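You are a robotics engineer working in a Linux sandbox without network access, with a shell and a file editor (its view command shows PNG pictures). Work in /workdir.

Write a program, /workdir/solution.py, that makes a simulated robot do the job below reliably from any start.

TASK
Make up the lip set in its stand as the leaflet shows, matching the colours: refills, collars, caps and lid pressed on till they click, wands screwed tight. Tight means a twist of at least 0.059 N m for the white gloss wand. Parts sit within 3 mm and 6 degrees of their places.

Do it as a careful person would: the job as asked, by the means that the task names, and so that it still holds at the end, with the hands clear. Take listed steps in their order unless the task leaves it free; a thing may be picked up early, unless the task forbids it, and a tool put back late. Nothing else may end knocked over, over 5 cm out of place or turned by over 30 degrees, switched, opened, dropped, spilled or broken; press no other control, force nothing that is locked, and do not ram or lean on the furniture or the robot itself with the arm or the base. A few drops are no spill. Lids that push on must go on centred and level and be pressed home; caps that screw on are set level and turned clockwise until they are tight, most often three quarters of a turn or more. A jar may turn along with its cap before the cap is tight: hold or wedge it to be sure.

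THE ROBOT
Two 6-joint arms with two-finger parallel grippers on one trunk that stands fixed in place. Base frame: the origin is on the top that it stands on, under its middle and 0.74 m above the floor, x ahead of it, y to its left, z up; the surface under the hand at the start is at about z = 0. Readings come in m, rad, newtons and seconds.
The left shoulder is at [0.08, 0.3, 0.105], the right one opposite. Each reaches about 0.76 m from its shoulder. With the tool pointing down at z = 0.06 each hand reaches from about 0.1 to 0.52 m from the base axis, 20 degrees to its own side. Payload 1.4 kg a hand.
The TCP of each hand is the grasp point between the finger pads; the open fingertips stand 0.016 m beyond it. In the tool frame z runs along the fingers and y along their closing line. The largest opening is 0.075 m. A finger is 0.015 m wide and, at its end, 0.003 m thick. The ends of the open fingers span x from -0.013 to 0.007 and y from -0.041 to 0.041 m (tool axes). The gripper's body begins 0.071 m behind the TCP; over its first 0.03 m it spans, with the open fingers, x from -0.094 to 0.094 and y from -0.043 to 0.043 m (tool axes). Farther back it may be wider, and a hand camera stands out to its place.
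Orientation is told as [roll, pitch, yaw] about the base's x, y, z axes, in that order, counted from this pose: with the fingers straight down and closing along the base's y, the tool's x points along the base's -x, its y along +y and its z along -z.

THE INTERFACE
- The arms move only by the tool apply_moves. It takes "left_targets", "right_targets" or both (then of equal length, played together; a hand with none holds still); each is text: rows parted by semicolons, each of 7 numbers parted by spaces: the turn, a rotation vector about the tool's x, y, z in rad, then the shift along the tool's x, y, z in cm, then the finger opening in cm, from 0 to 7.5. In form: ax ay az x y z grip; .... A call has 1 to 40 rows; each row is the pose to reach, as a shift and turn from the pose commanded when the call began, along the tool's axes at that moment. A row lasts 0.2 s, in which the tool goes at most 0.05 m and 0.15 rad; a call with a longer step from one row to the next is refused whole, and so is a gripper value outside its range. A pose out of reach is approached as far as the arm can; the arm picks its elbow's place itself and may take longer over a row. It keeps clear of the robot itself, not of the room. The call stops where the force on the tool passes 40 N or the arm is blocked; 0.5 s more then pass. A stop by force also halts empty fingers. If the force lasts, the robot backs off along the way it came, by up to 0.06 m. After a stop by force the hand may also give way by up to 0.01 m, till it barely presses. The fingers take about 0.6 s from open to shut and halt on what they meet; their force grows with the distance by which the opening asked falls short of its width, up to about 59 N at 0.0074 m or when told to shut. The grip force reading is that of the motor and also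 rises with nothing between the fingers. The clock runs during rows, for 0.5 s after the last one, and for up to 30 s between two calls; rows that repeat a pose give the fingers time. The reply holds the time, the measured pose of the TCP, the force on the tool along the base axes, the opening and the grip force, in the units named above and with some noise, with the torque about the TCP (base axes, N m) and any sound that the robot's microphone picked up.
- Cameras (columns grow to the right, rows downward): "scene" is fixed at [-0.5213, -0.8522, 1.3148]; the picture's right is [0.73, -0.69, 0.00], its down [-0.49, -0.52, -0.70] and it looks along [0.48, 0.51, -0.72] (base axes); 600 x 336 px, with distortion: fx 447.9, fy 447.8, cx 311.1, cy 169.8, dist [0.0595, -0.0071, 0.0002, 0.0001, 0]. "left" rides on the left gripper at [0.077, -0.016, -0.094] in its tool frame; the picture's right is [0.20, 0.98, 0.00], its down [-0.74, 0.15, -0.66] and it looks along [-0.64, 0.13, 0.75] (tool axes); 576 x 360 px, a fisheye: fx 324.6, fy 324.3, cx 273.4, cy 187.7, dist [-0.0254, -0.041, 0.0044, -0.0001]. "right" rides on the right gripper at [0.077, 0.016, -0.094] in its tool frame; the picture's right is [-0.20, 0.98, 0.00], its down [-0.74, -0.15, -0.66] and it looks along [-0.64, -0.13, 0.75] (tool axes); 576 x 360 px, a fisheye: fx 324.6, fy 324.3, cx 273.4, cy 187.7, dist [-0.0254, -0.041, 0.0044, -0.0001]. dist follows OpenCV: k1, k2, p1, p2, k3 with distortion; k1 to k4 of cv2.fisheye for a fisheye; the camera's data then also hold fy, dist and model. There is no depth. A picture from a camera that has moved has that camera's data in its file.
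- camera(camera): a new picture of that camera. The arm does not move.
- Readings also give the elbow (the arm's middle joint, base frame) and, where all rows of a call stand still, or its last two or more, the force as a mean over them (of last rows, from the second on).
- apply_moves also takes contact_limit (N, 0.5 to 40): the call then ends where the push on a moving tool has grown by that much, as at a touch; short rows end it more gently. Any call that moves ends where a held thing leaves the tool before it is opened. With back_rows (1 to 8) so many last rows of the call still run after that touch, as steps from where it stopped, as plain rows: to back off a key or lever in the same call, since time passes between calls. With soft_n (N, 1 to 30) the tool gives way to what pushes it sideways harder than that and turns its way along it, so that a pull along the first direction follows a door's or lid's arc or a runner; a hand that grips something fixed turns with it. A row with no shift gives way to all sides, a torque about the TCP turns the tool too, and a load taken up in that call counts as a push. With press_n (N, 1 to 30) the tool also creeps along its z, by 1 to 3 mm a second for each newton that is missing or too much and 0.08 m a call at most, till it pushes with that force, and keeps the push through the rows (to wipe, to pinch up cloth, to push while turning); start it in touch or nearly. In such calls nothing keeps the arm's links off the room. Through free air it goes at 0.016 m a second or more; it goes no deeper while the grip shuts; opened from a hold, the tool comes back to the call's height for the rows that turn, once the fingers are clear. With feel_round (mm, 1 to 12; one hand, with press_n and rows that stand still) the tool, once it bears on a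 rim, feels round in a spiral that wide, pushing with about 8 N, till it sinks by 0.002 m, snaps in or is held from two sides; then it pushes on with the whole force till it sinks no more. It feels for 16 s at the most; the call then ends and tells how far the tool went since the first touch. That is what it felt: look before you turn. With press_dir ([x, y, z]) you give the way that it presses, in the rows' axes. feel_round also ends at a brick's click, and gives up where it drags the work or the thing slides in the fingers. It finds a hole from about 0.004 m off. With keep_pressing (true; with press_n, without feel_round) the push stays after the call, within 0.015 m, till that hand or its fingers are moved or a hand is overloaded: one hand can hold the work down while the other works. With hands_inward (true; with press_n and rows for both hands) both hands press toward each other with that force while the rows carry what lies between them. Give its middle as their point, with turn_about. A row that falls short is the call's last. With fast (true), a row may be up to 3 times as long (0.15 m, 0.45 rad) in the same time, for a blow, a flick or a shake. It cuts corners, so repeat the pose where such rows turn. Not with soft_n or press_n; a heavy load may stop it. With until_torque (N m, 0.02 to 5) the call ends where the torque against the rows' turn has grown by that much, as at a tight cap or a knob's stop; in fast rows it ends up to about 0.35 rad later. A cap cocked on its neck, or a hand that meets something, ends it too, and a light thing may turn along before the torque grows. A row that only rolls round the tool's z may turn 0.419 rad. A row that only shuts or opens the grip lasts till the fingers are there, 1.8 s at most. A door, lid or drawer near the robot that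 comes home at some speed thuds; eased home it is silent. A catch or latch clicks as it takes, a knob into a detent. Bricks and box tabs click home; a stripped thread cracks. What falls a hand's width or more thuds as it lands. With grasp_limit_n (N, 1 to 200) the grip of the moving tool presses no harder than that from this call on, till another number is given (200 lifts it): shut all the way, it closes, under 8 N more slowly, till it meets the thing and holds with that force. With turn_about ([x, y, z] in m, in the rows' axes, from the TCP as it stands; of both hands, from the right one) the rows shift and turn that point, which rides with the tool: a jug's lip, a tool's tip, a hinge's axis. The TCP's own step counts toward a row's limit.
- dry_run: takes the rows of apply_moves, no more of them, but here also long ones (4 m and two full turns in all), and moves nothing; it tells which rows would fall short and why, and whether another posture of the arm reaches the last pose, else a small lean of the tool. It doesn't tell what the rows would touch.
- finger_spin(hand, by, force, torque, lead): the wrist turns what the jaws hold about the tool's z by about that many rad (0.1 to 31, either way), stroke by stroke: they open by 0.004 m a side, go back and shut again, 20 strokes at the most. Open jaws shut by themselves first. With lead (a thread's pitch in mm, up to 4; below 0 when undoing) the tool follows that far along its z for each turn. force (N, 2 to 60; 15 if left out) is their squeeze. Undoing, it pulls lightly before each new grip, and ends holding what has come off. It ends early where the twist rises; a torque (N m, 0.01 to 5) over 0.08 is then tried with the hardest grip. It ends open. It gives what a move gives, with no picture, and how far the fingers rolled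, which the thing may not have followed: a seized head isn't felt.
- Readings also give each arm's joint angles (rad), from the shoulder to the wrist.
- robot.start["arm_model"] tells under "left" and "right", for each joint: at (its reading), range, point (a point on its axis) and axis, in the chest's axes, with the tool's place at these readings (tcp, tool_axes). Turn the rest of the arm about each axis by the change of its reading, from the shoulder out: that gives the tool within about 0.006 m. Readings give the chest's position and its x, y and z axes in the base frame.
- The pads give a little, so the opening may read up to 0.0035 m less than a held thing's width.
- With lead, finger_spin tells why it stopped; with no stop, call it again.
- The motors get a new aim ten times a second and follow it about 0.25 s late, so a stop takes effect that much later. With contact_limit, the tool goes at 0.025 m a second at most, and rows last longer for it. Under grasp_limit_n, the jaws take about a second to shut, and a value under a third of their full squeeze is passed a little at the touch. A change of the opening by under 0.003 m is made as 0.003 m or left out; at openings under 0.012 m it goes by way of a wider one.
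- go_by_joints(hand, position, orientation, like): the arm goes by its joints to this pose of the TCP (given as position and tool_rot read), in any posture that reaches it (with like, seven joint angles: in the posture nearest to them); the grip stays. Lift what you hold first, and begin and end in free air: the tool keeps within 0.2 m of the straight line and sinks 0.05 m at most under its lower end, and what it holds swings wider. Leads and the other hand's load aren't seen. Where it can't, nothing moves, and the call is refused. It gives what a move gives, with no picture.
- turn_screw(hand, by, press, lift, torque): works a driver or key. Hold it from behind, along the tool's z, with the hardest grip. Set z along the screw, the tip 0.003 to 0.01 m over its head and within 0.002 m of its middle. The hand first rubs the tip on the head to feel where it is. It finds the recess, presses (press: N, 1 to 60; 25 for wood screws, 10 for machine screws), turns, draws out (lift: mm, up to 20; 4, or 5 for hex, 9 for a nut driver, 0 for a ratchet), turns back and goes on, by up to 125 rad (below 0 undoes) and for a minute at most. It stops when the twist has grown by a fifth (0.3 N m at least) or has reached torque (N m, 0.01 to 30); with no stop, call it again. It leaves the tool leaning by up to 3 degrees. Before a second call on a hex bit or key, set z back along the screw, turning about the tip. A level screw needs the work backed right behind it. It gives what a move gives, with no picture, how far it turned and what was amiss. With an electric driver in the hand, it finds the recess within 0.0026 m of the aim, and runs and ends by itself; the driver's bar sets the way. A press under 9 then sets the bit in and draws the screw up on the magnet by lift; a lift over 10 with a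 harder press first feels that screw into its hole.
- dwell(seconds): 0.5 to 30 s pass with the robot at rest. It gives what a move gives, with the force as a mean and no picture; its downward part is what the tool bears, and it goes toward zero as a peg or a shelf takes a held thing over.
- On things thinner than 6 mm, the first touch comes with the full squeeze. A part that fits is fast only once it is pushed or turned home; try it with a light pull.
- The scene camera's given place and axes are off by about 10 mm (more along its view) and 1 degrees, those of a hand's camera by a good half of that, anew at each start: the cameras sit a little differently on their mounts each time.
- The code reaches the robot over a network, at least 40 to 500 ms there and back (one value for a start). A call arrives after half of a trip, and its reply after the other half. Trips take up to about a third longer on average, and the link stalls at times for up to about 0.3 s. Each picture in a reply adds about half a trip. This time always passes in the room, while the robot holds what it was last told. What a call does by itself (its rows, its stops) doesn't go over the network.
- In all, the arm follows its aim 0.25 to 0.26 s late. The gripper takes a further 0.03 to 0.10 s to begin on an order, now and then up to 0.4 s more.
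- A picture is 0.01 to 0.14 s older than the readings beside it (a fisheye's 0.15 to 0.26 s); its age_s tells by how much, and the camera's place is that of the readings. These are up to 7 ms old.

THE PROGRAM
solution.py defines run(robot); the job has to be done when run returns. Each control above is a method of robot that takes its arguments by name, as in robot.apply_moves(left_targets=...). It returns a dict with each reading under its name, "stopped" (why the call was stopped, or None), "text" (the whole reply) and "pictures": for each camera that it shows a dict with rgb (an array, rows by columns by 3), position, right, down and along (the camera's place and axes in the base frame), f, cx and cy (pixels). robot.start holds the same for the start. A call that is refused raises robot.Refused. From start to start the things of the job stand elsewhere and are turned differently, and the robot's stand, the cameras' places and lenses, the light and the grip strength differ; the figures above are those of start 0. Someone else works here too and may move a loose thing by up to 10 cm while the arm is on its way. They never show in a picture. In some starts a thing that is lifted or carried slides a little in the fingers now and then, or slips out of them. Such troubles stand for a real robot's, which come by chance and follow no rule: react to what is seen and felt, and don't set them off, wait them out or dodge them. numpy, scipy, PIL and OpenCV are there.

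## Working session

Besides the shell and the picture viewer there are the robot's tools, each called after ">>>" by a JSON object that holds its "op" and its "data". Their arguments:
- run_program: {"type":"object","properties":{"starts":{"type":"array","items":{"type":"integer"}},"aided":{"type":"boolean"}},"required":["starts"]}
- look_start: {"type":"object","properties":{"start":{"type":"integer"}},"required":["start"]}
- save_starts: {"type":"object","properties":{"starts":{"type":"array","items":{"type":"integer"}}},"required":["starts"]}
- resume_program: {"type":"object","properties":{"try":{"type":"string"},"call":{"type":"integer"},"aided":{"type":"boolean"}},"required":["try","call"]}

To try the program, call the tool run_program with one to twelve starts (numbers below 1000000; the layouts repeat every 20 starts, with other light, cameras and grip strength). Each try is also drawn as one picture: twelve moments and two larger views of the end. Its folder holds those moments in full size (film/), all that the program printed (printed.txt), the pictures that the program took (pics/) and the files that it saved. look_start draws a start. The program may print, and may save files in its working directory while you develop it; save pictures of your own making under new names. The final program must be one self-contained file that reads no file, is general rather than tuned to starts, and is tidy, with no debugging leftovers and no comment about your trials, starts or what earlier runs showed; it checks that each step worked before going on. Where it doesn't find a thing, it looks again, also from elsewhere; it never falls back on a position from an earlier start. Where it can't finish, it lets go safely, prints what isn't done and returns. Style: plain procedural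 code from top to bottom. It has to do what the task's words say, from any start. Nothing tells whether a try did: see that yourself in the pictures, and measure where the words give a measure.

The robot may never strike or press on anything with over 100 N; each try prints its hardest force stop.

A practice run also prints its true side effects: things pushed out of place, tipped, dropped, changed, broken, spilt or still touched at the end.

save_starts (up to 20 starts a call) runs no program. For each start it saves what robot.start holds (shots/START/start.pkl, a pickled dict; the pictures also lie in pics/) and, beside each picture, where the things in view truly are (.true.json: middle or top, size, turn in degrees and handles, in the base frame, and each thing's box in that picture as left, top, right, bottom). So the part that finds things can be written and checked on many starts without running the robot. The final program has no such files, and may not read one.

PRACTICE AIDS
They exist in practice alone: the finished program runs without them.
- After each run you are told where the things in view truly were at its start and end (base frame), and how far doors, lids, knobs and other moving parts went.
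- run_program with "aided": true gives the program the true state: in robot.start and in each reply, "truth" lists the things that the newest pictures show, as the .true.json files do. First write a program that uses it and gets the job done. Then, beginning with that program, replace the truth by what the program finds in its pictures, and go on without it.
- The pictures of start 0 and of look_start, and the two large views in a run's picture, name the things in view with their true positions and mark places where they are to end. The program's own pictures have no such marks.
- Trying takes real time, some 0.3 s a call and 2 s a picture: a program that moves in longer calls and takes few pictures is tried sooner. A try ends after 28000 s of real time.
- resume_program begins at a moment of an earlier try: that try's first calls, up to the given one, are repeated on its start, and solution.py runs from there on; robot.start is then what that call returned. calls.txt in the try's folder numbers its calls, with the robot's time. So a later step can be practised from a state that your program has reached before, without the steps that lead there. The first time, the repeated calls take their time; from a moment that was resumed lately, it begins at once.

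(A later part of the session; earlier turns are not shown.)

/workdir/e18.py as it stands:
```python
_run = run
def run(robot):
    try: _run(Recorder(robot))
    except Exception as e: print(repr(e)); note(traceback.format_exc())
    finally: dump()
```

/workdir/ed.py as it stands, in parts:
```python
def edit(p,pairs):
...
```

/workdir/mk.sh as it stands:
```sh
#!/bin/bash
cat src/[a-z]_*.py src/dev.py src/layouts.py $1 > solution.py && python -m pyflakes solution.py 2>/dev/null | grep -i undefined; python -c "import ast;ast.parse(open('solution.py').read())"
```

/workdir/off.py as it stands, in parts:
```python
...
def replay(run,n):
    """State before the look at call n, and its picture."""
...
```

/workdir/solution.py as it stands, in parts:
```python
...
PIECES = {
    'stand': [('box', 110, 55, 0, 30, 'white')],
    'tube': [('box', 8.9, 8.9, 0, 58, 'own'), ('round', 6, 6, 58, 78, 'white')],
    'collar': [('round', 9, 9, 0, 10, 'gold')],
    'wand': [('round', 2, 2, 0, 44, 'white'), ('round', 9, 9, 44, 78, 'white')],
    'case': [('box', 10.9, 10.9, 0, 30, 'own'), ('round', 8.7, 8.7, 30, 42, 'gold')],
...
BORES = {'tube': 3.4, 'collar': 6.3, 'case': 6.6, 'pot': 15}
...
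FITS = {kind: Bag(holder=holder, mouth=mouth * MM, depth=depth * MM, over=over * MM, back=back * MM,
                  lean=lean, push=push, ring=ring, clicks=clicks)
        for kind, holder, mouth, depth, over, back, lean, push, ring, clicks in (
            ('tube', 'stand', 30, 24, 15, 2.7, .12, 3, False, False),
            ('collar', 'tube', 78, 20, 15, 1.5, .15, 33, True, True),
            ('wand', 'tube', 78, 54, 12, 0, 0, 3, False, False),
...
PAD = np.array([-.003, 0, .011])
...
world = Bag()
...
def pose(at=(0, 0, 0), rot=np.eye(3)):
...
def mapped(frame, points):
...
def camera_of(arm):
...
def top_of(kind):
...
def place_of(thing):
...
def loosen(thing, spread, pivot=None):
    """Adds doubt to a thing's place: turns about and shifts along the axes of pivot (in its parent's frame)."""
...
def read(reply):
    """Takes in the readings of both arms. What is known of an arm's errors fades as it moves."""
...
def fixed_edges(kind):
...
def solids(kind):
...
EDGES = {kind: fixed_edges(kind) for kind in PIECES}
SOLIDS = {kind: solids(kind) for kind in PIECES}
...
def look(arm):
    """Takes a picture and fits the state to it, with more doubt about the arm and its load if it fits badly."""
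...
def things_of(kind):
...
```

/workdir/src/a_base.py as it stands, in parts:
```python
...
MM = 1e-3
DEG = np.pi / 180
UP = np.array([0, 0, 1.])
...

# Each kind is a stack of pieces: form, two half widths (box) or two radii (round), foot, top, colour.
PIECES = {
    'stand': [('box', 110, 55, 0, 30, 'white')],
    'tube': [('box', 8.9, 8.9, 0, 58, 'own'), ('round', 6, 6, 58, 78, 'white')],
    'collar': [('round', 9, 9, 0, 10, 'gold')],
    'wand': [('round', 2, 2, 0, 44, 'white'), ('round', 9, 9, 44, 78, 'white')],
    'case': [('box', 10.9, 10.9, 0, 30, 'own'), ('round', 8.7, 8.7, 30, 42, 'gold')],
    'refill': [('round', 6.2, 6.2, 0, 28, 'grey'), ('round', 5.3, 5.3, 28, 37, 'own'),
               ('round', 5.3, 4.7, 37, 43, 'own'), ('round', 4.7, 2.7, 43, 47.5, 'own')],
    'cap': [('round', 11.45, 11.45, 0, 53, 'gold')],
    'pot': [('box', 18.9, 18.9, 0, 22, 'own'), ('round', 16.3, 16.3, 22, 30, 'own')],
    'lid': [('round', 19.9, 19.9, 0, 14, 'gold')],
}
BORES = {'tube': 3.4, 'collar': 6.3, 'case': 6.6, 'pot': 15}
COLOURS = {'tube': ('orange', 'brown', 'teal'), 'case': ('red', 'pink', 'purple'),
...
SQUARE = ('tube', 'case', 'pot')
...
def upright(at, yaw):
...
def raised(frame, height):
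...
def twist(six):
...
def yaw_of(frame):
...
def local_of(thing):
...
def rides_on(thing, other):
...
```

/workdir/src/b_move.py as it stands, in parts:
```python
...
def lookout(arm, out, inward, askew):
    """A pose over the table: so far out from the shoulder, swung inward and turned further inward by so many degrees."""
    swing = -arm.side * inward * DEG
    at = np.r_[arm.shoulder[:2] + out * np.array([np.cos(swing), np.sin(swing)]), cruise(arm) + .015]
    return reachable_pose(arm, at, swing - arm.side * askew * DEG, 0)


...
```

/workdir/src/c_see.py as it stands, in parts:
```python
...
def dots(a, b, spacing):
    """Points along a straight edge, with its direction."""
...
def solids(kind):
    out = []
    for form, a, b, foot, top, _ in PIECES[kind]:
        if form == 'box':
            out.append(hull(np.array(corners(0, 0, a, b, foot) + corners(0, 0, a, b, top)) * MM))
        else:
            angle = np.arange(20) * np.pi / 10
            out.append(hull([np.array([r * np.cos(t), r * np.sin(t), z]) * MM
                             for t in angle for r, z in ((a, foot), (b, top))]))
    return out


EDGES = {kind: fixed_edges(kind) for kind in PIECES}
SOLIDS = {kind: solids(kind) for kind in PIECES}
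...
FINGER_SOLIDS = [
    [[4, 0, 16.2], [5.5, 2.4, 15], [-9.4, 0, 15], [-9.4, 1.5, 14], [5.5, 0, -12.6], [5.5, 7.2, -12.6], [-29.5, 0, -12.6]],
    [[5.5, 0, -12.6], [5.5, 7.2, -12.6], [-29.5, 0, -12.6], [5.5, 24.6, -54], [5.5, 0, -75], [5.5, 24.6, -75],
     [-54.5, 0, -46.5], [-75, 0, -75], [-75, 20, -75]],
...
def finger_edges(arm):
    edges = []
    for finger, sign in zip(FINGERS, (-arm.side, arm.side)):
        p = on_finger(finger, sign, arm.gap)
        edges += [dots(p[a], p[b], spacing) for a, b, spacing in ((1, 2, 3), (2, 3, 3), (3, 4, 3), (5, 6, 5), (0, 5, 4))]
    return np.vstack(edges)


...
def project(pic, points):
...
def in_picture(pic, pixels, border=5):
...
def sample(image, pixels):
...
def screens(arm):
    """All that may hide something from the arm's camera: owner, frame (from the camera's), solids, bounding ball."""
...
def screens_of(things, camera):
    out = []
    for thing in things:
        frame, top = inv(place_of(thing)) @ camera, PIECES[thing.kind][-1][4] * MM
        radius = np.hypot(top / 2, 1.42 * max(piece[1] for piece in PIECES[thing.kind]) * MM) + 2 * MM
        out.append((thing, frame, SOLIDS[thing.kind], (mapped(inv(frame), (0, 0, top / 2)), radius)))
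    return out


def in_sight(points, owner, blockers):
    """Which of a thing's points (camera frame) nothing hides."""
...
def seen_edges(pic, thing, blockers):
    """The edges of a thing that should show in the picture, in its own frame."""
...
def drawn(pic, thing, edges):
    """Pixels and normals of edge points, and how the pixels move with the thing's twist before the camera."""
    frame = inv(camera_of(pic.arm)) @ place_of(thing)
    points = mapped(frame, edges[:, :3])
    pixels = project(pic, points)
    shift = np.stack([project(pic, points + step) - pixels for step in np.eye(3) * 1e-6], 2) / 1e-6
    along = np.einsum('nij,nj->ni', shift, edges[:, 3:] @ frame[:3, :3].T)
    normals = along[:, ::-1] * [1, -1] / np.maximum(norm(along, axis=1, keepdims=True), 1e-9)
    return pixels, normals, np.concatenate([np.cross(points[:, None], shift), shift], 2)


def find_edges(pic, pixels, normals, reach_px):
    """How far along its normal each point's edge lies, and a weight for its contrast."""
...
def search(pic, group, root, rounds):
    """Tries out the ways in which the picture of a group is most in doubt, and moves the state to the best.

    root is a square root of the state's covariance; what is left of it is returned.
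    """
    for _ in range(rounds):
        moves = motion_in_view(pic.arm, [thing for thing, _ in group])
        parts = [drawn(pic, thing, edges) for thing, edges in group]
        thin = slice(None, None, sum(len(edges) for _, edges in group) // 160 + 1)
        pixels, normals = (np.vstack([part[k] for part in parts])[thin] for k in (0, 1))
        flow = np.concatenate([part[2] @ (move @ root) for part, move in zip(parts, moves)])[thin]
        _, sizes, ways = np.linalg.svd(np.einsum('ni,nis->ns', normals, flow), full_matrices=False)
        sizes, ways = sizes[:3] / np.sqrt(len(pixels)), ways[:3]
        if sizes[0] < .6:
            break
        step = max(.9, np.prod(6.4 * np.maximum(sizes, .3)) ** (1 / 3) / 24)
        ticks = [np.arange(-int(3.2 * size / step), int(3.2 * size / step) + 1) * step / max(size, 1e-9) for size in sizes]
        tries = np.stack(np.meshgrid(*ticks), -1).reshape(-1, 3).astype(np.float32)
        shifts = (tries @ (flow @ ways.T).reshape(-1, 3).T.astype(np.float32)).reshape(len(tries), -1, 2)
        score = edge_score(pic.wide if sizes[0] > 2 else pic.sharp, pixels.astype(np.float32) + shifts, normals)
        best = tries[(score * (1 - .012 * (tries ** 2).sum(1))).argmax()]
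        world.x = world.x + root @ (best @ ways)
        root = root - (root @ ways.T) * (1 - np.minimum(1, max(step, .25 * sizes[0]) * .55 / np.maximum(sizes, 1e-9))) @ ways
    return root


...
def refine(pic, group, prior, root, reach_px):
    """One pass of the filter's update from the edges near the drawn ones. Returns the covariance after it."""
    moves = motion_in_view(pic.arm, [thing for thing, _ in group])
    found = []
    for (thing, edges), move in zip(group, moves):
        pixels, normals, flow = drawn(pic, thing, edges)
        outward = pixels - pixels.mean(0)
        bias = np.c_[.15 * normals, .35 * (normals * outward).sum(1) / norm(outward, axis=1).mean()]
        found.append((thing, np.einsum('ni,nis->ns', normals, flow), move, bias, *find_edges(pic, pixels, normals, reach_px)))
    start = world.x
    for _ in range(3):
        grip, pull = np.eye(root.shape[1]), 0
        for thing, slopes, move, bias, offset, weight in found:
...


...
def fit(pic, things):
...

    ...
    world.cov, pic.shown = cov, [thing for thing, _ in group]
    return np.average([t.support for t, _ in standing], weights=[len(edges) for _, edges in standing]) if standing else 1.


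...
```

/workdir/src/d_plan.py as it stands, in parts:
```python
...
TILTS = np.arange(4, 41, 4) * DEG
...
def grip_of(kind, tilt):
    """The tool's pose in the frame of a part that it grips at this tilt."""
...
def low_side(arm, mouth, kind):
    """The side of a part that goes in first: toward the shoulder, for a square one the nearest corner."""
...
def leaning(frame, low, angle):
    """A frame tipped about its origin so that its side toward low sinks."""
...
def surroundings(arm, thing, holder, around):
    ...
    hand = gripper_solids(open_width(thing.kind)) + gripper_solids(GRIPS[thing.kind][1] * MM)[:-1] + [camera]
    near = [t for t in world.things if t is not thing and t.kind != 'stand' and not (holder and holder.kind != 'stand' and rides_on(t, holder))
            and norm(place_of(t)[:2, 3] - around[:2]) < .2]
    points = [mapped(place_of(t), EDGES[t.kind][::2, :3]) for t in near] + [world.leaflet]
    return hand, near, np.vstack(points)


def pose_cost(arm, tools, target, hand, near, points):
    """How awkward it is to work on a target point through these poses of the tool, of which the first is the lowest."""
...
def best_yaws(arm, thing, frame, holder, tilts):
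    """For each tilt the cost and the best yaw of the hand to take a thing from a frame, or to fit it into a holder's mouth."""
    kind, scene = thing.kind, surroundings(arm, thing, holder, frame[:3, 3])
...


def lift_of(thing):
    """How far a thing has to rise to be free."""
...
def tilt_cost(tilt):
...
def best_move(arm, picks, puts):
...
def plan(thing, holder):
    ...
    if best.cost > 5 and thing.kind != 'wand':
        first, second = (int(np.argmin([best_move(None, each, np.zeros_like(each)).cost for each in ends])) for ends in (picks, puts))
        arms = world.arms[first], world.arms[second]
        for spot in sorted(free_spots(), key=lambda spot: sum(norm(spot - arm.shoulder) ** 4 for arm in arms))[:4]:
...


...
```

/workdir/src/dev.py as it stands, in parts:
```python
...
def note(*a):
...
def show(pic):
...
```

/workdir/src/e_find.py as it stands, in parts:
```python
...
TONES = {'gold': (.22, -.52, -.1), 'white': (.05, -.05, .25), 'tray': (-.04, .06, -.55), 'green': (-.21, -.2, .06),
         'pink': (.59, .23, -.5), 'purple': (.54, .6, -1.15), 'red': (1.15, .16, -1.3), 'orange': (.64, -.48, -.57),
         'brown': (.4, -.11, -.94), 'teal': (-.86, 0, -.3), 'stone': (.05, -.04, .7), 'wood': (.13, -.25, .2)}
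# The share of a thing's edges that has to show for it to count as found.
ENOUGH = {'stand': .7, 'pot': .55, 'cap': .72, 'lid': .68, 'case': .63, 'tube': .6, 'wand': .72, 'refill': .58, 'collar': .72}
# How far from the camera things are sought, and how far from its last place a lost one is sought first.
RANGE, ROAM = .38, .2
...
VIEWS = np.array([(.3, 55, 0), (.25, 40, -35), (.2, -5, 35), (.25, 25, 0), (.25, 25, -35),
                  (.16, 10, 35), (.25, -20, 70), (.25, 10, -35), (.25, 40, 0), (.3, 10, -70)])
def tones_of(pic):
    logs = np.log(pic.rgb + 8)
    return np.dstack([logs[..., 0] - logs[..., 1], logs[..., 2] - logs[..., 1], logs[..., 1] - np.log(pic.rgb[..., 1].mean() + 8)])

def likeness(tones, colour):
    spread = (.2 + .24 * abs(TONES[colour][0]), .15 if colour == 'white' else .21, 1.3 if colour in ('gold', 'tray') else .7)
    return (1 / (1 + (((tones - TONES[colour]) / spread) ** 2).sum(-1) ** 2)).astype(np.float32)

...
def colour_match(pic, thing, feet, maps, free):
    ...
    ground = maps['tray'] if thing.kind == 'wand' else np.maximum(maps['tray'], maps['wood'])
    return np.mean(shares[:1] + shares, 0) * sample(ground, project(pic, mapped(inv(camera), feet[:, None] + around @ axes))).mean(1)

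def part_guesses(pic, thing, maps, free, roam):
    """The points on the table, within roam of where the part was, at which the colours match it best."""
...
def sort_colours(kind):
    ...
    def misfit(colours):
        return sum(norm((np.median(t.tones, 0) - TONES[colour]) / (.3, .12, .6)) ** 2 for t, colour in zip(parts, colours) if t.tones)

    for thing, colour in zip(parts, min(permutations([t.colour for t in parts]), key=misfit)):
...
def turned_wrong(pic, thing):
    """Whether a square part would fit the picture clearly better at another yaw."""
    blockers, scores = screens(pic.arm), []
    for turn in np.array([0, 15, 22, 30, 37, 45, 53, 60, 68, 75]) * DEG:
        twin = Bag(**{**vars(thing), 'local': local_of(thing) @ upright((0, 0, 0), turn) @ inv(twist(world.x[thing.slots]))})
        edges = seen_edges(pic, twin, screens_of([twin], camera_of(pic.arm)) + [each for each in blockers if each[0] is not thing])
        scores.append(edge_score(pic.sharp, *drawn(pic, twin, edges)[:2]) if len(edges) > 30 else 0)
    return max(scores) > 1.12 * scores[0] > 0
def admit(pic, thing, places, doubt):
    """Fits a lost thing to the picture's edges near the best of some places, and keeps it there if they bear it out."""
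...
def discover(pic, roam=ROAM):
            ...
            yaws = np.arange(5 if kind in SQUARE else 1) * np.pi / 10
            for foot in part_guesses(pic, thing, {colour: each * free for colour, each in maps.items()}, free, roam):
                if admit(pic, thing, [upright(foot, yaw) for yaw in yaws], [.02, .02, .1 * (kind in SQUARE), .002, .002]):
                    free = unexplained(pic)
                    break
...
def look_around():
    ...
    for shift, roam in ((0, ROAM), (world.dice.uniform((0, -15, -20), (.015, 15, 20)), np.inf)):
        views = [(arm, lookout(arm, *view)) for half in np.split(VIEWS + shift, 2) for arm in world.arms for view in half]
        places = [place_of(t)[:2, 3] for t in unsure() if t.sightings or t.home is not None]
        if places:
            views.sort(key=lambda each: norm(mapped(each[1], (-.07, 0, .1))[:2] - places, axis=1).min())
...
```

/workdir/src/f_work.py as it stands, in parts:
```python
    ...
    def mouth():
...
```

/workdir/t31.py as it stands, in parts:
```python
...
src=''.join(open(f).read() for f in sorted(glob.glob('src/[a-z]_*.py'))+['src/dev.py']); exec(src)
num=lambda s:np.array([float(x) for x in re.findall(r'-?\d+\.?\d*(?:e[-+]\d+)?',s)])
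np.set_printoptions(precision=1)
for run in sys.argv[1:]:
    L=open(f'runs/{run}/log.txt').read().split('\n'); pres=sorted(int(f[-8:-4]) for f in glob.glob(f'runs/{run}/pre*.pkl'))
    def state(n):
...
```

```bash
cd /workdir && sed -n 1,12p off.py && cat > t32.py <<'E'
from off import *
import re,glob,collections,copy
num=lambda s:np.array([float(x) for x in re.findall(r'-?\d+\.?\d*(?:e[-+]\d+)?',s)])
kind=sys.argv[1]; variants=eval(sys.argv[2])
jobs=[]
for run in sorted(r[5:] for p in ('027','029','030') for r in glob.glob(f'runs/{p}_*')):
    L=open(f'runs/{run}/log.txt').read().split('\n'); pres=sorted(int(f[-8:-4]) for f in glob.glob(f'runs/{run}/pre*.pkl'))
    for l in L:
        b=l.split('] ',1)[-1].strip()
        if b.startswith('===='): cur=b.split()[2]; k=0
        if b.startswith('hover') and 'ERR' in b and cur==kind:
            k+=1; n=int(l.split()[0][1:])
            if k==1: jobs.append((run,max(p for p in pres if p<=n),num(b.split('ERR')[1].split(']')[0])))
out=collections.defaultdict(list); base=copy.deepcopy((PIECES,BORES))
def setmodel(p,bore):
    PIECES[kind]=[(q[0],*v,q[5]) for q,v in zip(base[0][kind],p)] if p else base[0][kind]
    if kind in BORES: BORES[kind]=bore or base[1][kind]
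    EDGES[kind]=fixed_edges(kind); SOLIDS[kind]=solids(kind)
for run,n,e in jobs[:int(sys.argv[3])]:
    setmodel(None,None); pic=replay(run,n); a=pic.arm; t=a.held; x,cov=world.x.copy(),world.cov.copy()
    h=world.stand if FITS[kind].holder=='stand' else min(things_of(FITS[kind].holder),key=lambda u:norm((place_of(u)-place_of(t))[:2,3]))
    mid=np.array([0,0,top_of(kind)/2]); rel=lambda:mapped(inv(place_of(h))@place_of(t),mid)*1e3
    look(a,pic); r0=rel(); R=place_of(h)[:3,:3]; ray=mapped(place_of(t),mid)-camera_of(a)[:3,3]; ray/=norm(ray)
    if norm(e)>8: continue
    for i,v in enumerate(variants):
        setmodel(*v); world.x,world.cov=x.copy(),cov.copy(); loosen(t,[0,0,0,.004,0,.004],pose(PAD)); look(a,pic)
        err=e+R@(rel()-r0); out[i].append((err@ray,norm(err-err@ray*ray),t.support,e@ray))
for i,v in enumerate(variants): o=np.array(out[i]); print(kind,v,len(o),'ray %.2f +- %.2f  side %.2f sup %.3f | logged %.2f +- %.2f'%(o[:,0].mean(),o[:,0].std(),o[:,1].mean(),o[:,2].mean(),o[:,3].mean(),o[:,3].std()))
E
./mk.sh e18.py; export OMP_NUM_THREADS=1 OPENBLAS_NUM_THREADS=1
(python t32.py case "[(None,None),([(10.7,10.7,0,30),(8.7,8.7,30,42)],None),([(10.9,10.9,0,30),(8.5,8.5,30,42)],6.6),([(10.9,10.9,0,29.5),(8.7,8.7,29.5,41.5)],None),([(10.9,10.9,0,30),(8.7,8.7,30,41.5)],None),([(10.7,10.7,0,29.6),(8.55,8.55,29.6,41.4)],6.5)]" 90 > o1.txt 2>&1 &
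python t32.py pot "[(None,None),([(18.7,18.7,0,22),(16.3,16.3,22,30)],None),([(18.9,18.9,0,22),(16.1,16.1,22,30)],None),([(18.9,18.9,0,21.6),(16.3,16.3,21.6,29.6)],None)]" 40 > o2.txt 2>&1; python t32.py tube "[(None,None),([(8.75,8.75,0,58),(6,6,58,78)],None)]" 90 >> o2.txt 2>&1; wait); cat o1.txt o2.txt;  cp old/final_v1.py solution.py
```

```text
import pickle,time,sys,glob,os
SRC=sorted(glob.glob('src/[a-z]_*.py'))+['src/dev.py']
for f in SRC: exec(compile(open(f).read(),f,'exec'))
from lay import layout
np.set_printoptions(precision=2,suppress=True,linewidth=200)
def truth(s):
    d=layout(s%20); out=[]
    def P(t,dx=0,dy=0):
        y=t['yaw']*DEG; return upright([*t['centre'][:2],t['foot_top_z'][0]],y)@pose((dx,dy,0))
    out.append(('stand','stone',P(d['stone lip set stand'][0])))
    for c in COLOURS['tube']:
        t=d[f'{c} gloss tube'][0]; out+=[('tube',c,P(t)),('collar','gold',P(t,0,.07)),('wand','white',raised(P(t,0,-.072),.006))]
case (None, None) 85 ray 1.39 +- 1.31  side 0.82 sup 0.614 | logged 1.26 +- 1.04
case ([(10.7, 10.7, 0, 30), (8.7, 8.7, 30, 42)], None) 85 ray 1.63 +- 1.37  side 0.79 sup 0.587 | logged 1.26 +- 1.04
case ([(10.9, 10.9, 0, 30), (8.5, 8.5, 30, 42)], 6.6) 85 ray 1.39 +- 1.31  side 0.85 sup 0.604 | logged 1.26 +- 1.04
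case ([(10.9, 10.9, 0, 29.5), (8.7, 8.7, 29.5, 41.5)], None) 85 ray 1.06 +- 1.26  side 1.05 sup 0.597 | logged 1.26 +- 1.04
case ([(10.9, 10.9, 0, 30), (8.7, 8.7, 30, 41.5)], None) 85 ray 0.93 +- 1.10  side 0.87 sup 0.642 | logged 1.26 +- 1.04
case ([(10.7, 10.7, 0, 29.6), (8.55, 8.55, 29.6, 41.4)], 6.5) 85 ray 0.92 +- 1.22  side 0.94 sup 0.592 | logged 1.26 +- 1.04
pot (None, None) 28 ray 1.27 +- 1.43  side 0.99 sup 0.583 | logged 1.09 +- 1.14
pot ([(18.7, 18.7, 0, 22), (16.3, 16.3, 22, 30)], None) 28 ray 0.91 +- 1.25  side 0.91 sup 0.564 | logged 1.09 +- 1.14
pot ([(18.9, 18.9, 0, 22), (16.1, 16.1, 22, 30)], None) 28 ray 1.57 +- 1.73  side 1.00 sup 0.573 | logged 1.09 +- 1.14
pot ([(18.9, 18.9, 0, 21.6), (16.3, 16.3, 21.6, 29.6)], None) 28 ray 0.80 +- 1.52  side 1.09 sup 0.577 | logged 1.09 +- 1.14
tube (None, None) 84 ray 0.37 +- 1.34  side 1.00 sup 0.619 | logged 0.07 +- 1.11
tube ([(8.75, 8.75, 0, 58), (6, 6, 58, 78)], None) 84 ray 0.46 +- 1.31  side 0.94 sup 0.604 | logged 0.07 +- 1.11
```

```bash
cd /workdir && export OMP_NUM_THREADS=1 OPENBLAS_NUM_THREADS=1
(python t32.py case "[([(10.9,10.9,0,30),(8.7,8.7,30,41)],None),([(10.9,10.9,0,30),(8.7,8.7,30,40.5)],None),([(11.05,11.05,0,30),(8.7,8.7,30,41.3)],None),([(10.9,10.9,0,30),(8.9,8.9,30,41.3)],None),([(10.9,10.9,0,30),(8.7,8.7,30,41.3)],7),([(10.9,10.9,0,30),(8.7,8.7,30,41.3)],6.3),([(10.9,10.9,0,30.4),(8.7,8.7,30.4,41.3)],None),([(10.9,10.9,.4,30),(8.7,8.7,30,41.3)],None),([(10.9,10.9,0,30),(8.7,8.7,30,41.3)],None)]" 90 > o1.txt 2>&1 &
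python t32.py pot "[([(18.9,18.9,0,22),(16.3,16.3,22,29.5)],None),([(18.9,18.9,0,22),(16.3,16.3,22,29)],None),([(18.9,18.9,0,22),(16.6,16.6,22,29.5)],None),([(18.9,18.9,0,22),(16.3,16.3,22,29.5)],14.5),([(18.9,18.9,0,22),(16.3,16.3,22,29.5)],15.4),([(18.9,18.9,.4,22),(16.3,16.3,22,29.5)],None),([(18.9,18.9,0,22.4),(16.3,16.3,22.4,29.5)],None)]" 40 > o2.txt 2>&1; python t32.py tube "[([(8.9,8.9,0,58),(6,6,58,77.5)],None),([(9,9,0,58),(6,6,58,77.5)],None)]" 90 >> o2.txt 2>&1; python t32.py refill "[(None,None)]" 90 >> o2.txt 2>&1; wait); cat o1.txt o2.txt | cut -d'|' -f1
```

```text
case ([(10.9, 10.9, 0, 30), (8.7, 8.7, 30, 41)], None) 85 ray 0.41 +- 1.00  side 0.93 sup 0.639 
case ([(10.9, 10.9, 0, 30), (8.7, 8.7, 30, 40.5)], None) 85 ray 0.04 +- 1.25  side 1.11 sup 0.595 
case ([(11.05, 11.05, 0, 30), (8.7, 8.7, 30, 41.3)], None) 85 ray 0.71 +- 0.93  side 0.91 sup 0.659 
case ([(10.9, 10.9, 0, 30), (8.9, 8.9, 30, 41.3)], None) 85 ray 1.06 +- 1.20  side 0.92 sup 0.631 
case ([(10.9, 10.9, 0, 30), (8.7, 8.7, 30, 41.3)], 7) 85 ray 0.64 +- 1.08  side 0.92 sup 0.622 
case ([(10.9, 10.9, 0, 30), (8.7, 8.7, 30, 41.3)], 6.3) 85 ray 0.75 +- 0.98  side 0.87 sup 0.671 
case ([(10.9, 10.9, 0, 30.4), (8.7, 8.7, 30.4, 41.3)], None) 85 ray 0.52 +- 0.99  side 0.77 sup 0.633 
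case ([(10.9, 10.9, 0.4, 30), (8.7, 8.7, 30, 41.3)], None) 85 ray 0.72 +- 1.08  side 0.86 sup 0.654 
case ([(10.9, 10.9, 0, 30), (8.7, 8.7, 30, 41.3)], None) 85 ray 0.65 +- 1.14  side 0.88 sup 0.660 
pot ([(18.9, 18.9, 0, 22), (16.3, 16.3, 22, 29.5)], None) 28 ray 0.19 +- 1.71  side 1.05 sup 0.582 
pot ([(18.9, 18.9, 0, 22), (16.3, 16.3, 22, 29)], None) 28 ray -0.48 +- 1.29  side 1.15 sup 0.557 
pot ([(18.9, 18.9, 0, 22), (16.6, 16.6, 22, 29.5)], None) 28 ray 0.26 +- 1.52  side 1.00 sup 0.581 
pot ([(18.9, 18.9, 0, 22), (16.3, 16.3, 22, 29.5)], 14.5) 28 ray 0.25 +- 1.36  side 0.95 sup 0.586 
pot ([(18.9, 18.9, 0, 22), (16.3, 16.3, 22, 29.5)], 15.4) 28 ray 0.11 +- 1.57  side 0.99 sup 0.593 
pot ([(18.9, 18.9, 0.4, 22), (16.3, 16.3, 22, 29.5)], None) 28 ray -0.11 +- 1.39  side 1.03 sup 0.586 
pot ([(18.9, 18.9, 0, 22.4), (16.3, 16.3, 22.4, 29.5)], None) 28 ray 0.00 +- 1.57  side 1.02 sup 0.543 
tube ([(8.9, 8.9, 0, 58), (6, 6, 58, 77.5)], None) 84 ray 0.26 +- 0.98  side 0.95 sup 0.658 
tube ([(9, 9, 0, 58), (6, 6, 58, 77.5)], None) 84 ray 0.32 +- 1.01  side 0.97 sup 0.659 
refill (None, None) 36 ray -0.51 +- 0.98  side 0.72 sup 0.761 
```

```bash
cd /workdir && export OMP_NUM_THREADS=1 OPENBLAS_NUM_THREADS=1 && sed -e 's/^def setmodel(p,bore):/def setmodel(drop=None,_=None):\n    for k in PIECES:\n        PIECES[k]=copy.deepcopy(base[0][k]); q=list(PIECES[k][-1]); q[4]-=(drop or {}).get(k,0); PIECES[k][-1]=tuple(q); EDGES[k]=fixed_edges(k); SOLIDS[k]=solids(k); PIECES[k]=copy.deepcopy(base[0][k])\ndef old(p,bore):/' -e 's/setmodel(\*v)/setmodel(v)/' -e "s/t.support,e@ray/t.support,h.support/" -e "s/| logged %.2f +- %.2f/holder %.3f %.2f/" -e "s/for p in ('027','029','030')/for p in ('025','026','027','029','030')/" t32.py > t33.py
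(for a in "refill [{},dict(case=.7)]" "cap [{},dict(case=.7),dict(case=.7,cap=.6)]" "lid [{},dict(pot=.5),dict(pot=.5,lid=.6)]"; do python t33.py $a 60; done > o1.txt 2>&1 &
for a in "collar [{},dict(tube=.5),dict(tube=.5,collar=.5)]" "wand [{},dict(tube=.5),dict(tube=.5,wand=.6)]" "case [dict(case=.8)]"; do python t33.py $a 90; done > o2.txt 2>&1; wait); cat o1.txt o2.txt | cut -c1-200
```

```text
Traceback (most recent call last):
  File "/workdir/t33.py", line 7, in <module>
    L=open(f'runs/{run}/log.txt').read().split('\n'); pres=sorted(int(f[-8:-4]) for f in glob.glob(f'runs/{run}/pre*.pkl'))
      ~~~~^^^^^^^^^^^^^^^^^^^^^^^
FileNotFoundError: [Errno 2] No such file or directory: 'runs/025_start3/log.txt'
Traceback (most recent call last):
  File "/workdir/t33.py", line 7, in <module>
    L=open(f'runs/{run}/log.txt').read().split('\n'); pres=sorted(int(f[-8:-4]) for f in glob.glob(f'runs/{run}/pre*.pkl'))
      ~~~~^^^^^^^^^^^^^^^^^^^^^^^
FileNotFoundError: [Errno 2] No such file or directory: 'runs/025_start3/log.txt'
Traceback (most recent call last):
  File "/workdir/t33.py", line 7, in <module>
    L=open(f'runs/{run}/log.txt').read().split('\n'); pres=sorted(int(f[-8:-4]) for f in glob.glob(f'runs/{run}/pre*.pkl'))
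      ~~~~^^^^^^^^^^^^^^^^^^^^^^^
FileNotFoundError: [Errno 2] No such file or directory: 'runs/025_start3/log.txt'
Traceback (most recent call last):
  File "/workdir/t33.py", line 7, in <module>
    L=open(f'runs/{run}/log.txt').read().split('\n'); pres=sorted(int(f[-8:-4]) for f in glob.glob(f'runs/{run}/pre*.pkl'))
      ~~~~^^^^^^^^^^^^^^^^^^^^^^^
FileNotFoundError: [Errno 2] No such file or directory: 'runs/025_start3/log.txt'
Traceback (most recent call last):
  File "/workdir/t33.py", line 7, in <module>
    L=open(f'runs/{run}/log.txt').read().split('\n'); pres=sorted(int(f[-8:-4]) for f in glob.glob(f'runs/{run}/pre*.pkl'))
      ~~~~^^^^^^^^^^^^^^^^^^^^^^^
FileNotFoundError: [Errno 2] No such file or directory: 'runs/025_start3/log.txt'
Traceback (most recent call last):
  File "/workdir/t33.py", line 7, in <module>
    L=open(f'runs/{run}/log.txt').read().split('\n'); pres=sorted(int(f[-8:-4]) for f in glob.glob(f'runs/{run}/pre*.pkl'))
      ~~~~^^^^^^^^^^^^^^^^^^^^^^^
FileNotFoundError: [Errno 2] No such file or directory: 'runs/025_start3/log.txt'
```

```bash
cd /workdir && export OMP_NUM_THREADS=1 OPENBLAS_NUM_THREADS=1 && sed -i "s/('025','026','027','029','030')/('027','029','030')/" t33.py
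(for a in "refill [{},dict(case=.7)]" "cap [{},dict(case=.7),dict(case=.7,cap=.6)]" "lid [{},dict(pot=.5),dict(pot=.5,lid=.6)]"; do python t33.py $a 60; done > o1.txt 2>&1 &
for a in "collar [{},dict(tube=.5),dict(tube=.5,collar=.5)]" "wand [{},dict(tube=.5),dict(tube=.5,wand=.6)]" "case [dict(case=.8)]"; do python t33.py $a 90; done > o2.txt 2>&1; wait); cat o1.txt o2.txt | cut -c1-200 | tail -20
```

```text
refill {} 36 ray -0.51 +- 0.98  side 0.72 sup 0.761 holder 0.681 0.09
refill {'case': 0.7} 36 ray -0.53 +- 0.98  side 0.67 sup 0.768 holder 0.708 0.10
cap {} 36 ray 0.12 +- 1.55  side 0.79 sup 0.740 holder 0.736 0.16
cap {'case': 0.7} 36 ray 0.15 +- 1.58  side 0.80 sup 0.740 holder 0.727 0.16
cap {'case': 0.7, 'cap': 0.6} 36 ray -0.21 +- 1.51  side 0.82 sup 0.746 holder 0.745 0.15
Traceback (most recent call last):
  File "/workdir/t33.py", line 31, in <module>
    for i,v in enumerate(variants): o=np.array(out[i]); print(kind,v,len(o),'ray %.2f +- %.2f  side %.2f sup %.3f holder %.3f %.2f'%(o[:,0].mean(),o[:,0].std(),o[:,1].mean(),o[:,2].mean(),o[:,3].mean(
                                                                                                                                     ~^^^^^
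IndexError: too many indices for array: array is 1-dimensional, but 2 were indexed
collar {} 12 ray 0.93 +- 1.41  side 0.80 sup 0.638 holder 0.732 0.07
collar {'tube': 0.5} 12 ray 1.00 +- 1.37  side 0.80 sup 0.645 holder 0.747 0.07
collar {'tube': 0.5, 'collar': 0.5} 12 ray 0.42 +- 0.93  side 0.79 sup 0.716 holder 0.742 0.08
wand {} 30 ray 0.95 +- 1.54  side 1.08 sup 0.641 holder 0.838 0.06
wand {'tube': 0.5} 30 ray 0.90 +- 1.54  side 1.03 sup 0.640 holder 0.843 0.05
wand {'tube': 0.5, 'wand': 0.6} 30 ray 0.14 +- 1.56  side 1.07 sup 0.644 holder 0.841 0.05
case {'case': 0.8} 85 ray 0.64 +- 0.99  side 0.90 sup 0.658 holder 0.945 0.05
```

```bash
cd /workdir && python - <<'E'
from ed import edit
edit('src/a_base.py', [
("# Each kind is a stack of pieces: form, two half widths (box) or two radii (round), foot, top, colour.\n",
 "# Each kind is a stack of pieces: form, two half widths (box) or two radii (round), foot, top, colour.\n# The upper rims are rounded and are given at the height where they show.\n"),
("('round', 6, 6, 58, 78, 'white')","('round', 6, 6, 58, 77.5, 'white')"),
("('round', 9, 9, 0, 10, 'gold')","('round', 9, 9, 0, 9.5, 'gold')"),
("('round', 9, 9, 44, 78, 'white')","('round', 9, 9, 44, 77.4, 'white')"),
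("('round', 8.7, 8.7, 30, 42, 'gold')","('round', 8.7, 8.7, 30, 41.2, 'gold')"),
("('round', 11.45, 11.45, 0, 53, 'gold')","('round', 11.45, 11.45, 0, 52.5, 'gold')"),
("('round', 16.3, 16.3, 22, 30, 'own')","('round', 16.3, 16.3, 22, 29.5, 'own')"),
("('round', 19.9, 19.9, 0, 14, 'gold')","('round', 19.9, 19.9, 0, 13.5, 'gold')"),
("'case': 6.6,","'case': 6.4,"),
])
edit('src/b_move.py', [
('''    """A pose over the table: so far out from the shoulder, swung inward and turned further inward by so many degrees."""''',
 '''    """A pose over the table: so far out from the shoulder, swung and then turned inward by so many degrees."""'''),
])
edit('src/c_see.py', [
("""    [[4, 0, 16.2], [5.5, 2.4, 15], [-9.4, 0, 15], [-9.4, 1.5, 14], [5.5, 0, -12.6], [5.5, 7.2, -12.6], [-29.5, 0, -12.6]],""",
 """    [[4, 0, 16.2], [5.5, 2.4, 15], [-9.4, 0, 15], [-9.4, 1.5, 14], [5.5, 0, -12.6], [5.5, 7.2, -12.6],
     [-29.5, 0, -12.6]],"""),
("""        edges += [dots(p[a], p[b], spacing) for a, b, spacing in ((1, 2, 3), (2, 3, 3), (3, 4, 3), (5, 6, 5), (0, 5, 4))]""",
 """        for a, b, spacing in ((1, 2, 3), (2, 3, 3), (3, 4, 3), (5, 6, 5), (0, 5, 4)):
            edges.append(dots(p[a], p[b], spacing))"""),
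("""        sizes, ways = sizes[:3] / np.sqrt(len(pixels)), ways[:3]""", """        sizes, ways = np.maximum(sizes[:3] / np.sqrt(len(pixels)), 1e-9), ways[:3]"""),
("""* step / max(size, 1e-9) for size in sizes]""", """* step / size for size in sizes]"""),
("""max(step, .25 * sizes[0]) * .55 / np.maximum(sizes, 1e-9))) @ ways""", """max(step, .25 * sizes[0]) * .55 / sizes)) @ ways"""),
("""        found.append((thing, np.einsum('ni,nis->ns', normals, flow), move, bias, *find_edges(pic, pixels, normals, reach_px)))""",
 """        slopes = np.einsum('ni,nis->ns', normals, flow)
        found.append((thing, slopes, move, bias, *find_edges(pic, pixels, normals, reach_px)))"""),
("""    return np.average([t.support for t, _ in standing], weights=[len(edges) for _, edges in standing]) if standing else 1.""",
 """    if not standing:
        return 1.
    return np.average([t.support for t, _ in standing], weights=[len(edges) for _, edges in standing])"""),
("""        frame, top = inv(place_of(thing)) @ camera, PIECES[thing.kind][-1][4] * MM""", """        frame, top = inv(place_of(thing)) @ camera, top_of(thing.kind)"""),
])
edit('src/d_plan.py', [
("""    near = [t for t in world.things if t is not thing and t.kind != 'stand' and not (holder and holder.kind != 'stand' and rides_on(t, holder))
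            and norm(place_of(t)[:2, 3] - around[:2]) < .2]
""", """    near = [t for t in world.things if t is not thing and t.kind != 'stand']
    near = [t for t in near if norm(place_of(t)[:2, 3] - around[:2]) < .2]
    if holder and holder.kind != 'stand':
        near = [t for t in near if not rides_on(t, holder)]
"""),
('''    """For each tilt the cost and the best yaw of the hand to take a thing from a frame, or to fit it into a holder's mouth."""''',
 '''    """For each tilt the cost and the hand's best yaw to take a thing from a frame, or to fit it to a holder there."""'''),
("""    out = []
    for tilt in tilts:
        options = []
        for place in places:
            if holder is None:
                stations = [place, place, raised(place, lift_of(thing))]
            else:
                fit = FITS[kind]
                stations = [raised(place, -fit.depth), leaning(place, low_side(arm, place, kind), fit.lean), raised(place, fit.over)]
            tools = [station @ grip_of(kind, tilt) for station in stations]
            options.append((pose_cost(arm, tools, frame[:3, 3] + [0, 0, thing.sunk_to * (holder is None)], *scene), yaw_of(place)))
""", """    fit, target, out = FITS[kind], frame[:3, 3] + thing.sunk_to * (holder is None) * UP, []
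    for tilt in tilts:
        options = []
        for place in places:
            if holder is None:
                stations = [place, place, raised(place, lift_of(thing))]
            else:
                landing = leaning(place, low_side(arm, place, kind), fit.lean)
                stations = [raised(place, -fit.depth), landing, raised(place, fit.over)]
            tools = [station @ grip_of(kind, tilt) for station in stations]
            options.append((pose_cost(arm, tools, target, *scene), yaw_of(place)))
"""),
("""        first, second = (int(np.argmin([best_move(None, each, np.zeros_like(each)).cost for each in ends])) for ends in (picks, puts))
""", """        first, second = (np.argmin([min(each[:, 0] + tilt_cost(TILTS)) for each in ends]) for ends in (picks, puts))
"""),
])
edit('src/e_find.py', [
("""ENOUGH = {'stand': .7, 'pot': .55, 'cap': .72, 'lid': .68, 'case': .63, 'tube': .6, 'wand': .72, 'refill': .58, 'collar': .72}""",
 """ENOUGH = {'stand': .7, 'pot': .55, 'cap': .72, 'lid': .68, 'case': .63, 'tube': .6, 'wand': .72, 'refill': .58,
          'collar': .72}"""),
("""    logs = np.log(pic.rgb + 8)
    return np.dstack([logs[..., 0] - logs[..., 1], logs[..., 2] - logs[..., 1], logs[..., 1] - np.log(pic.rgb[..., 1].mean() + 8)])""",
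 """    red, green, blue = np.log(pic.rgb + 8).transpose(2, 0, 1)
    return np.dstack([red - green, blue - green, green - np.log(pic.rgb[..., 1].mean() + 8)])"""),
("""    spread = (.2 + .24 * abs(TONES[colour][0]), .15 if colour == 'white' else .21, 1.3 if colour in ('gold', 'tray') else .7)""",
 """    spread = (.2 + .24 * abs(TONES[colour][0]), .15 if colour == 'white' else .21,
              1.3 if colour in ('gold', 'tray') else .7)"""),
("""    pixels = project(pic, points)
    pixels = pixels[in_picture(pic, pixels) & in_sight(points, None, [each for each in screens(pic.arm) if each[0] is not thing])]""",
 """    pixels, others = project(pic, points), [each for each in screens(pic.arm) if each[0] is not thing]
    pixels = pixels[in_picture(pic, pixels) & in_sight(points, None, others)]"""),
("""    return np.mean(shares[:1] + shares, 0) * sample(ground, project(pic, mapped(inv(camera), feet[:, None] + around @ axes))).mean(1)""",
 """    on_ground = sample(ground, project(pic, mapped(inv(camera), feet[:, None] + around @ axes))).mean(1)
    return np.mean(shares[:1] + shares, 0) * on_ground"""),
("""        return sum(norm((np.median(t.tones, 0) - TONES[colour]) / (.3, .12, .6)) ** 2 for t, colour in zip(parts, colours) if t.tones)""",
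 """        return sum(norm((np.median(t.tones, 0) - TONES[colour]) / (.3, .12, .6)) ** 2
                   for t, colour in zip(parts, colours) if t.tones)"""),
("""    blockers, scores = screens(pic.arm), []
    for turn in np.array([0, 15, 22, 30, 37, 45, 53, 60, 68, 75]) * DEG:
        twin = Bag(**{**vars(thing), 'local': local_of(thing) @ upright((0, 0, 0), turn) @ inv(twist(world.x[thing.slots]))})
        edges = seen_edges(pic, twin, screens_of([twin], camera_of(pic.arm)) + [each for each in blockers if each[0] is not thing])
""", """    others, twin, scores = [each for each in screens(pic.arm) if each[0] is not thing], Bag(**vars(thing)), []
    for turn in np.array([0, 15, 22, 30, 37, 45, 53, 60, 68, 75]) * DEG:
        twin.local = local_of(thing) @ upright((0, 0, 0), turn) @ inv(twist(world.x[thing.slots]))
        edges = seen_edges(pic, twin, screens_of([twin], camera_of(pic.arm)) + others)
"""),
("""            for foot in part_guesses(pic, thing, {colour: each * free for colour, each in maps.items()}, free, roam):
                if admit(pic, thing, [upright(foot, yaw) for yaw in yaws], [.02, .02, .1 * (kind in SQUARE), .002, .002]):
""", """            doubt = [.02, .02, .1 * (kind in SQUARE), .002, .002]
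            for foot in part_guesses(pic, thing, {colour: each * free for colour, each in maps.items()}, free, roam):
                if admit(pic, thing, [upright(foot, yaw) for yaw in yaws], doubt):
"""),
("""        views = [(arm, lookout(arm, *view)) for half in np.split(VIEWS + shift, 2) for arm in world.arms for view in half]
""", """        views = [(arm, lookout(arm, *view))
                 for half in np.split(VIEWS + shift, 2) for arm in world.arms for view in half]
"""),
])
E
./final.sh /tmp/final.py && python lint.py /tmp/final.py | grep -v "unused local"; cat t28.py | head -30
```

```text
unused ['fixed_edges', 'solids']
1746 lines; long: []
from off import *
for run in sys.argv[1:]:
    s=int(run.split('start')[1]); st,C=pickle.load(open(f'runs/{run}/calls.pkl','rb')); world.__dict__.clear(); wake(Bag(start=st)); list_things(); world.keep_states=False; out=[]
    views=[int(l.split()[0][1:]) for l in open(f'runs/{run}/log.txt') if ' view ' in l]
    for i,(n,k,r) in enumerate(C[:100],1):
        if n=='camera':
            if i not in views: break
            arm=world.arms[k['camera']=='right']; shot=dict(r['pictures'][arm.name]); shot['rgb']=cv2.imread(picfile(run,i)[0])[...,::-1].copy()
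            pic=look(arm,take_picture(arm,shot)); before=list(world.things); take_stock(pic,ROAM)
            weak=[label(t) for t in before if t.sightings<2 and not among(t,world.things) or among(t,pic.missing)]
            out.append('%d%s%s'%(len(world.things),'*'*(pic.trials-1),weak or ''))
            if not unsure(): break
        else:
            q=[a.q.copy() for a in world.arms]; read(r)
            for a,b in zip(world.arms,q): a.side_of_play=np.where(abs(a.q-b)>.01,np.sign(a.q-b),a.side_of_play)
    E,g=gauge_errors(truth(s))
    print(run,' '.join(out),'| unsure',[label(t) for t in unsure()],'gauge %.0f max %.1f'%(g*1e3,max(d for t,d in E)*1e3),[(label(t),round(d*1e3)) for t,d in E if d>.008],flush=True)
```

```bash
cd /workdir && export OMP_NUM_THREADS=1 OPENBLAS_NUM_THREADS=1; (python t28.py $(ls runs | grep ^027) > o1.txt 2>&1 & python t28.py $(ls runs | grep '^030\|^029_start5[047]') > o2.txt 2>&1; wait); cat o1.txt o2.txt | cut -c1-220; cat moved.py | head -30
```

```text
027_start43 5 13 13 13 13 13 19 20 21 21 | unsure [] gauge 9 max 1.3 []
027_start44 9 12 12 12 12 12 17 20 21 21 21 21 21 21 21 21 | unsure [] gauge 13 max 2.2 []
027_start48 8 10 13 12['white wand'] 12 12 20 20 20 21 21 21 21 21 21 21 21 21 | unsure [] gauge 4 max 1.4 []
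027_start50 6 14 15 15 15 15 20 21 21 | unsure ['red case'] gauge 10 max 1.1 []
027_start51 6 14 14 14 14 15 19 21 21 21 | unsure [] gauge 2 max 0.8 []
027_start52 11 12 12 12 12 12 14 19 21 21 21 21 21 21 21 21 | unsure [] gauge 8 max 1.4 []
027_start53 6 16 16 16 16 17 20 21 21 | unsure [] gauge 11 max 1.7 []
027_start54 9 10 10 10 11 11 19 20 20 21 21 21 21 21 21 21 21 21 | unsure [] gauge 10 max 1.9 []
027_start56 6 15 16 16 16 18 20 20 20 21 | unsure ['white wand'] gauge 20 max 1.1 []
027_start57 8 12 12 12 12 13 19 21 21 21 | unsure [] gauge 11 max 1.3 []
027_start58 7 13 14 14 14 16 19 21 21 21 | unsure [] gauge 3 max 1.7 []
027_start59 7 13 13 13 13 13 19 21 21 | unsure [] gauge 11 max 0.7 []
029_start50 6 15 15 15 15 15 20 20 20 | unsure ['white wand'] gauge 11 max 0.9 []
029_start54 9 10 10 10 11 11 18 20 20 21 21 21 21 21 21 21 21 21 | unsure [] gauge 14 max 1.8 []
029_start57 8 12 12 12 12 13 19 21 21 | unsure [] gauge 6 max 1.4 []
030_start43 6 12['green pot'] 13 13 13 13 20 21 21 | unsure [] gauge 10 max 1.4 []
030_start48 8 10 12 12 12 12 20 20 20 21 21 21 21 21 21 21 21 21 | unsure [] gauge 4 max 1.4 []
030_start56 5 15 15 15 15 16 19 20 20 | unsure ['gold collar'] gauge 12 max 1.3 []
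030_start58 7 13 14 14 14 16 19 21 21 21 | unsure [] gauge 1 max 1.5 []
030_start65 10 10 10 10 12 12 19 20 21 21 | unsure [] gauge 8 max 1.3 []
030_start66 10 12 12 12 12 12 17 18 20 21 21 21 21 21 21 21 21 | unsure [] gauge 9 max 1.6 []
import pickle,sys,numpy as np
for run in sys.argv[1:]:
    st,C=pickle.load(open(f'runs/{run}/calls.pkl','rb')); last={}
    for i,(n,k,r) in enumerate(C,1):
        t=r.get('truth'); t=t['things'] if isinstance(t,dict) else t or []
        hands=[np.array(r[a+'_position']) for a in ('left','right') if a+'_position' in r] or hands
        for x in t:
            c=np.array(x['centre']); name=x['name']
            if name.split()[0] in ('gold','white') and 'lid' not in name:
                if c[2]<.04 and all(np.linalg.norm(c-p)>.006 for p in last.setdefault(name,[])): last[name].append(c); (len(last[name])>3 and min(np.linalg.norm(c-h) for h in hands)>.06) and print(run,i,name,c,x['tilt'])
            else:
                if name in last and np.linalg.norm(c-last[name][1])>.004 and max(c[2],last[name][1][2])<.05 and min(np.linalg.norm(c-h) for h in hands)>.06 and last[name][1][2]==c[2]: print(run,last[name][0],'->',i,name,last[name][1],c,x['yaw'],x['tilt'])
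                last[name]=(i,c)
```

```bash
cd /workdir && cat > e20.py <<'E'

_fetch, _screw = fetch, screw_tight
RNG = np.random.default_rng(int(time.time() * 1000) % 100000)
def upset(share):
    if RNG.random() < share:
        a = RNG.uniform(0, 6.28); d = RNG.uniform(.02, .09); turn = RNG.uniform(-.4, .4) * (RNG.random() < .6)
        world.stand.local = pose((d * np.cos(a), d * np.sin(a), 0)) @ world.stand.local @ upright((0, 0, 0), turn)
        note('UPSET', d * 1e3, a, turn)
def fetch(thing, holder):
    arm = _fetch(thing, holder); upset(.17); return arm
def screw_tight(colour):
    upset(.2); _screw(colour)
E
cat e18.py >> e20.py && ./mk.sh e20.py
```

```text
(no output)
```

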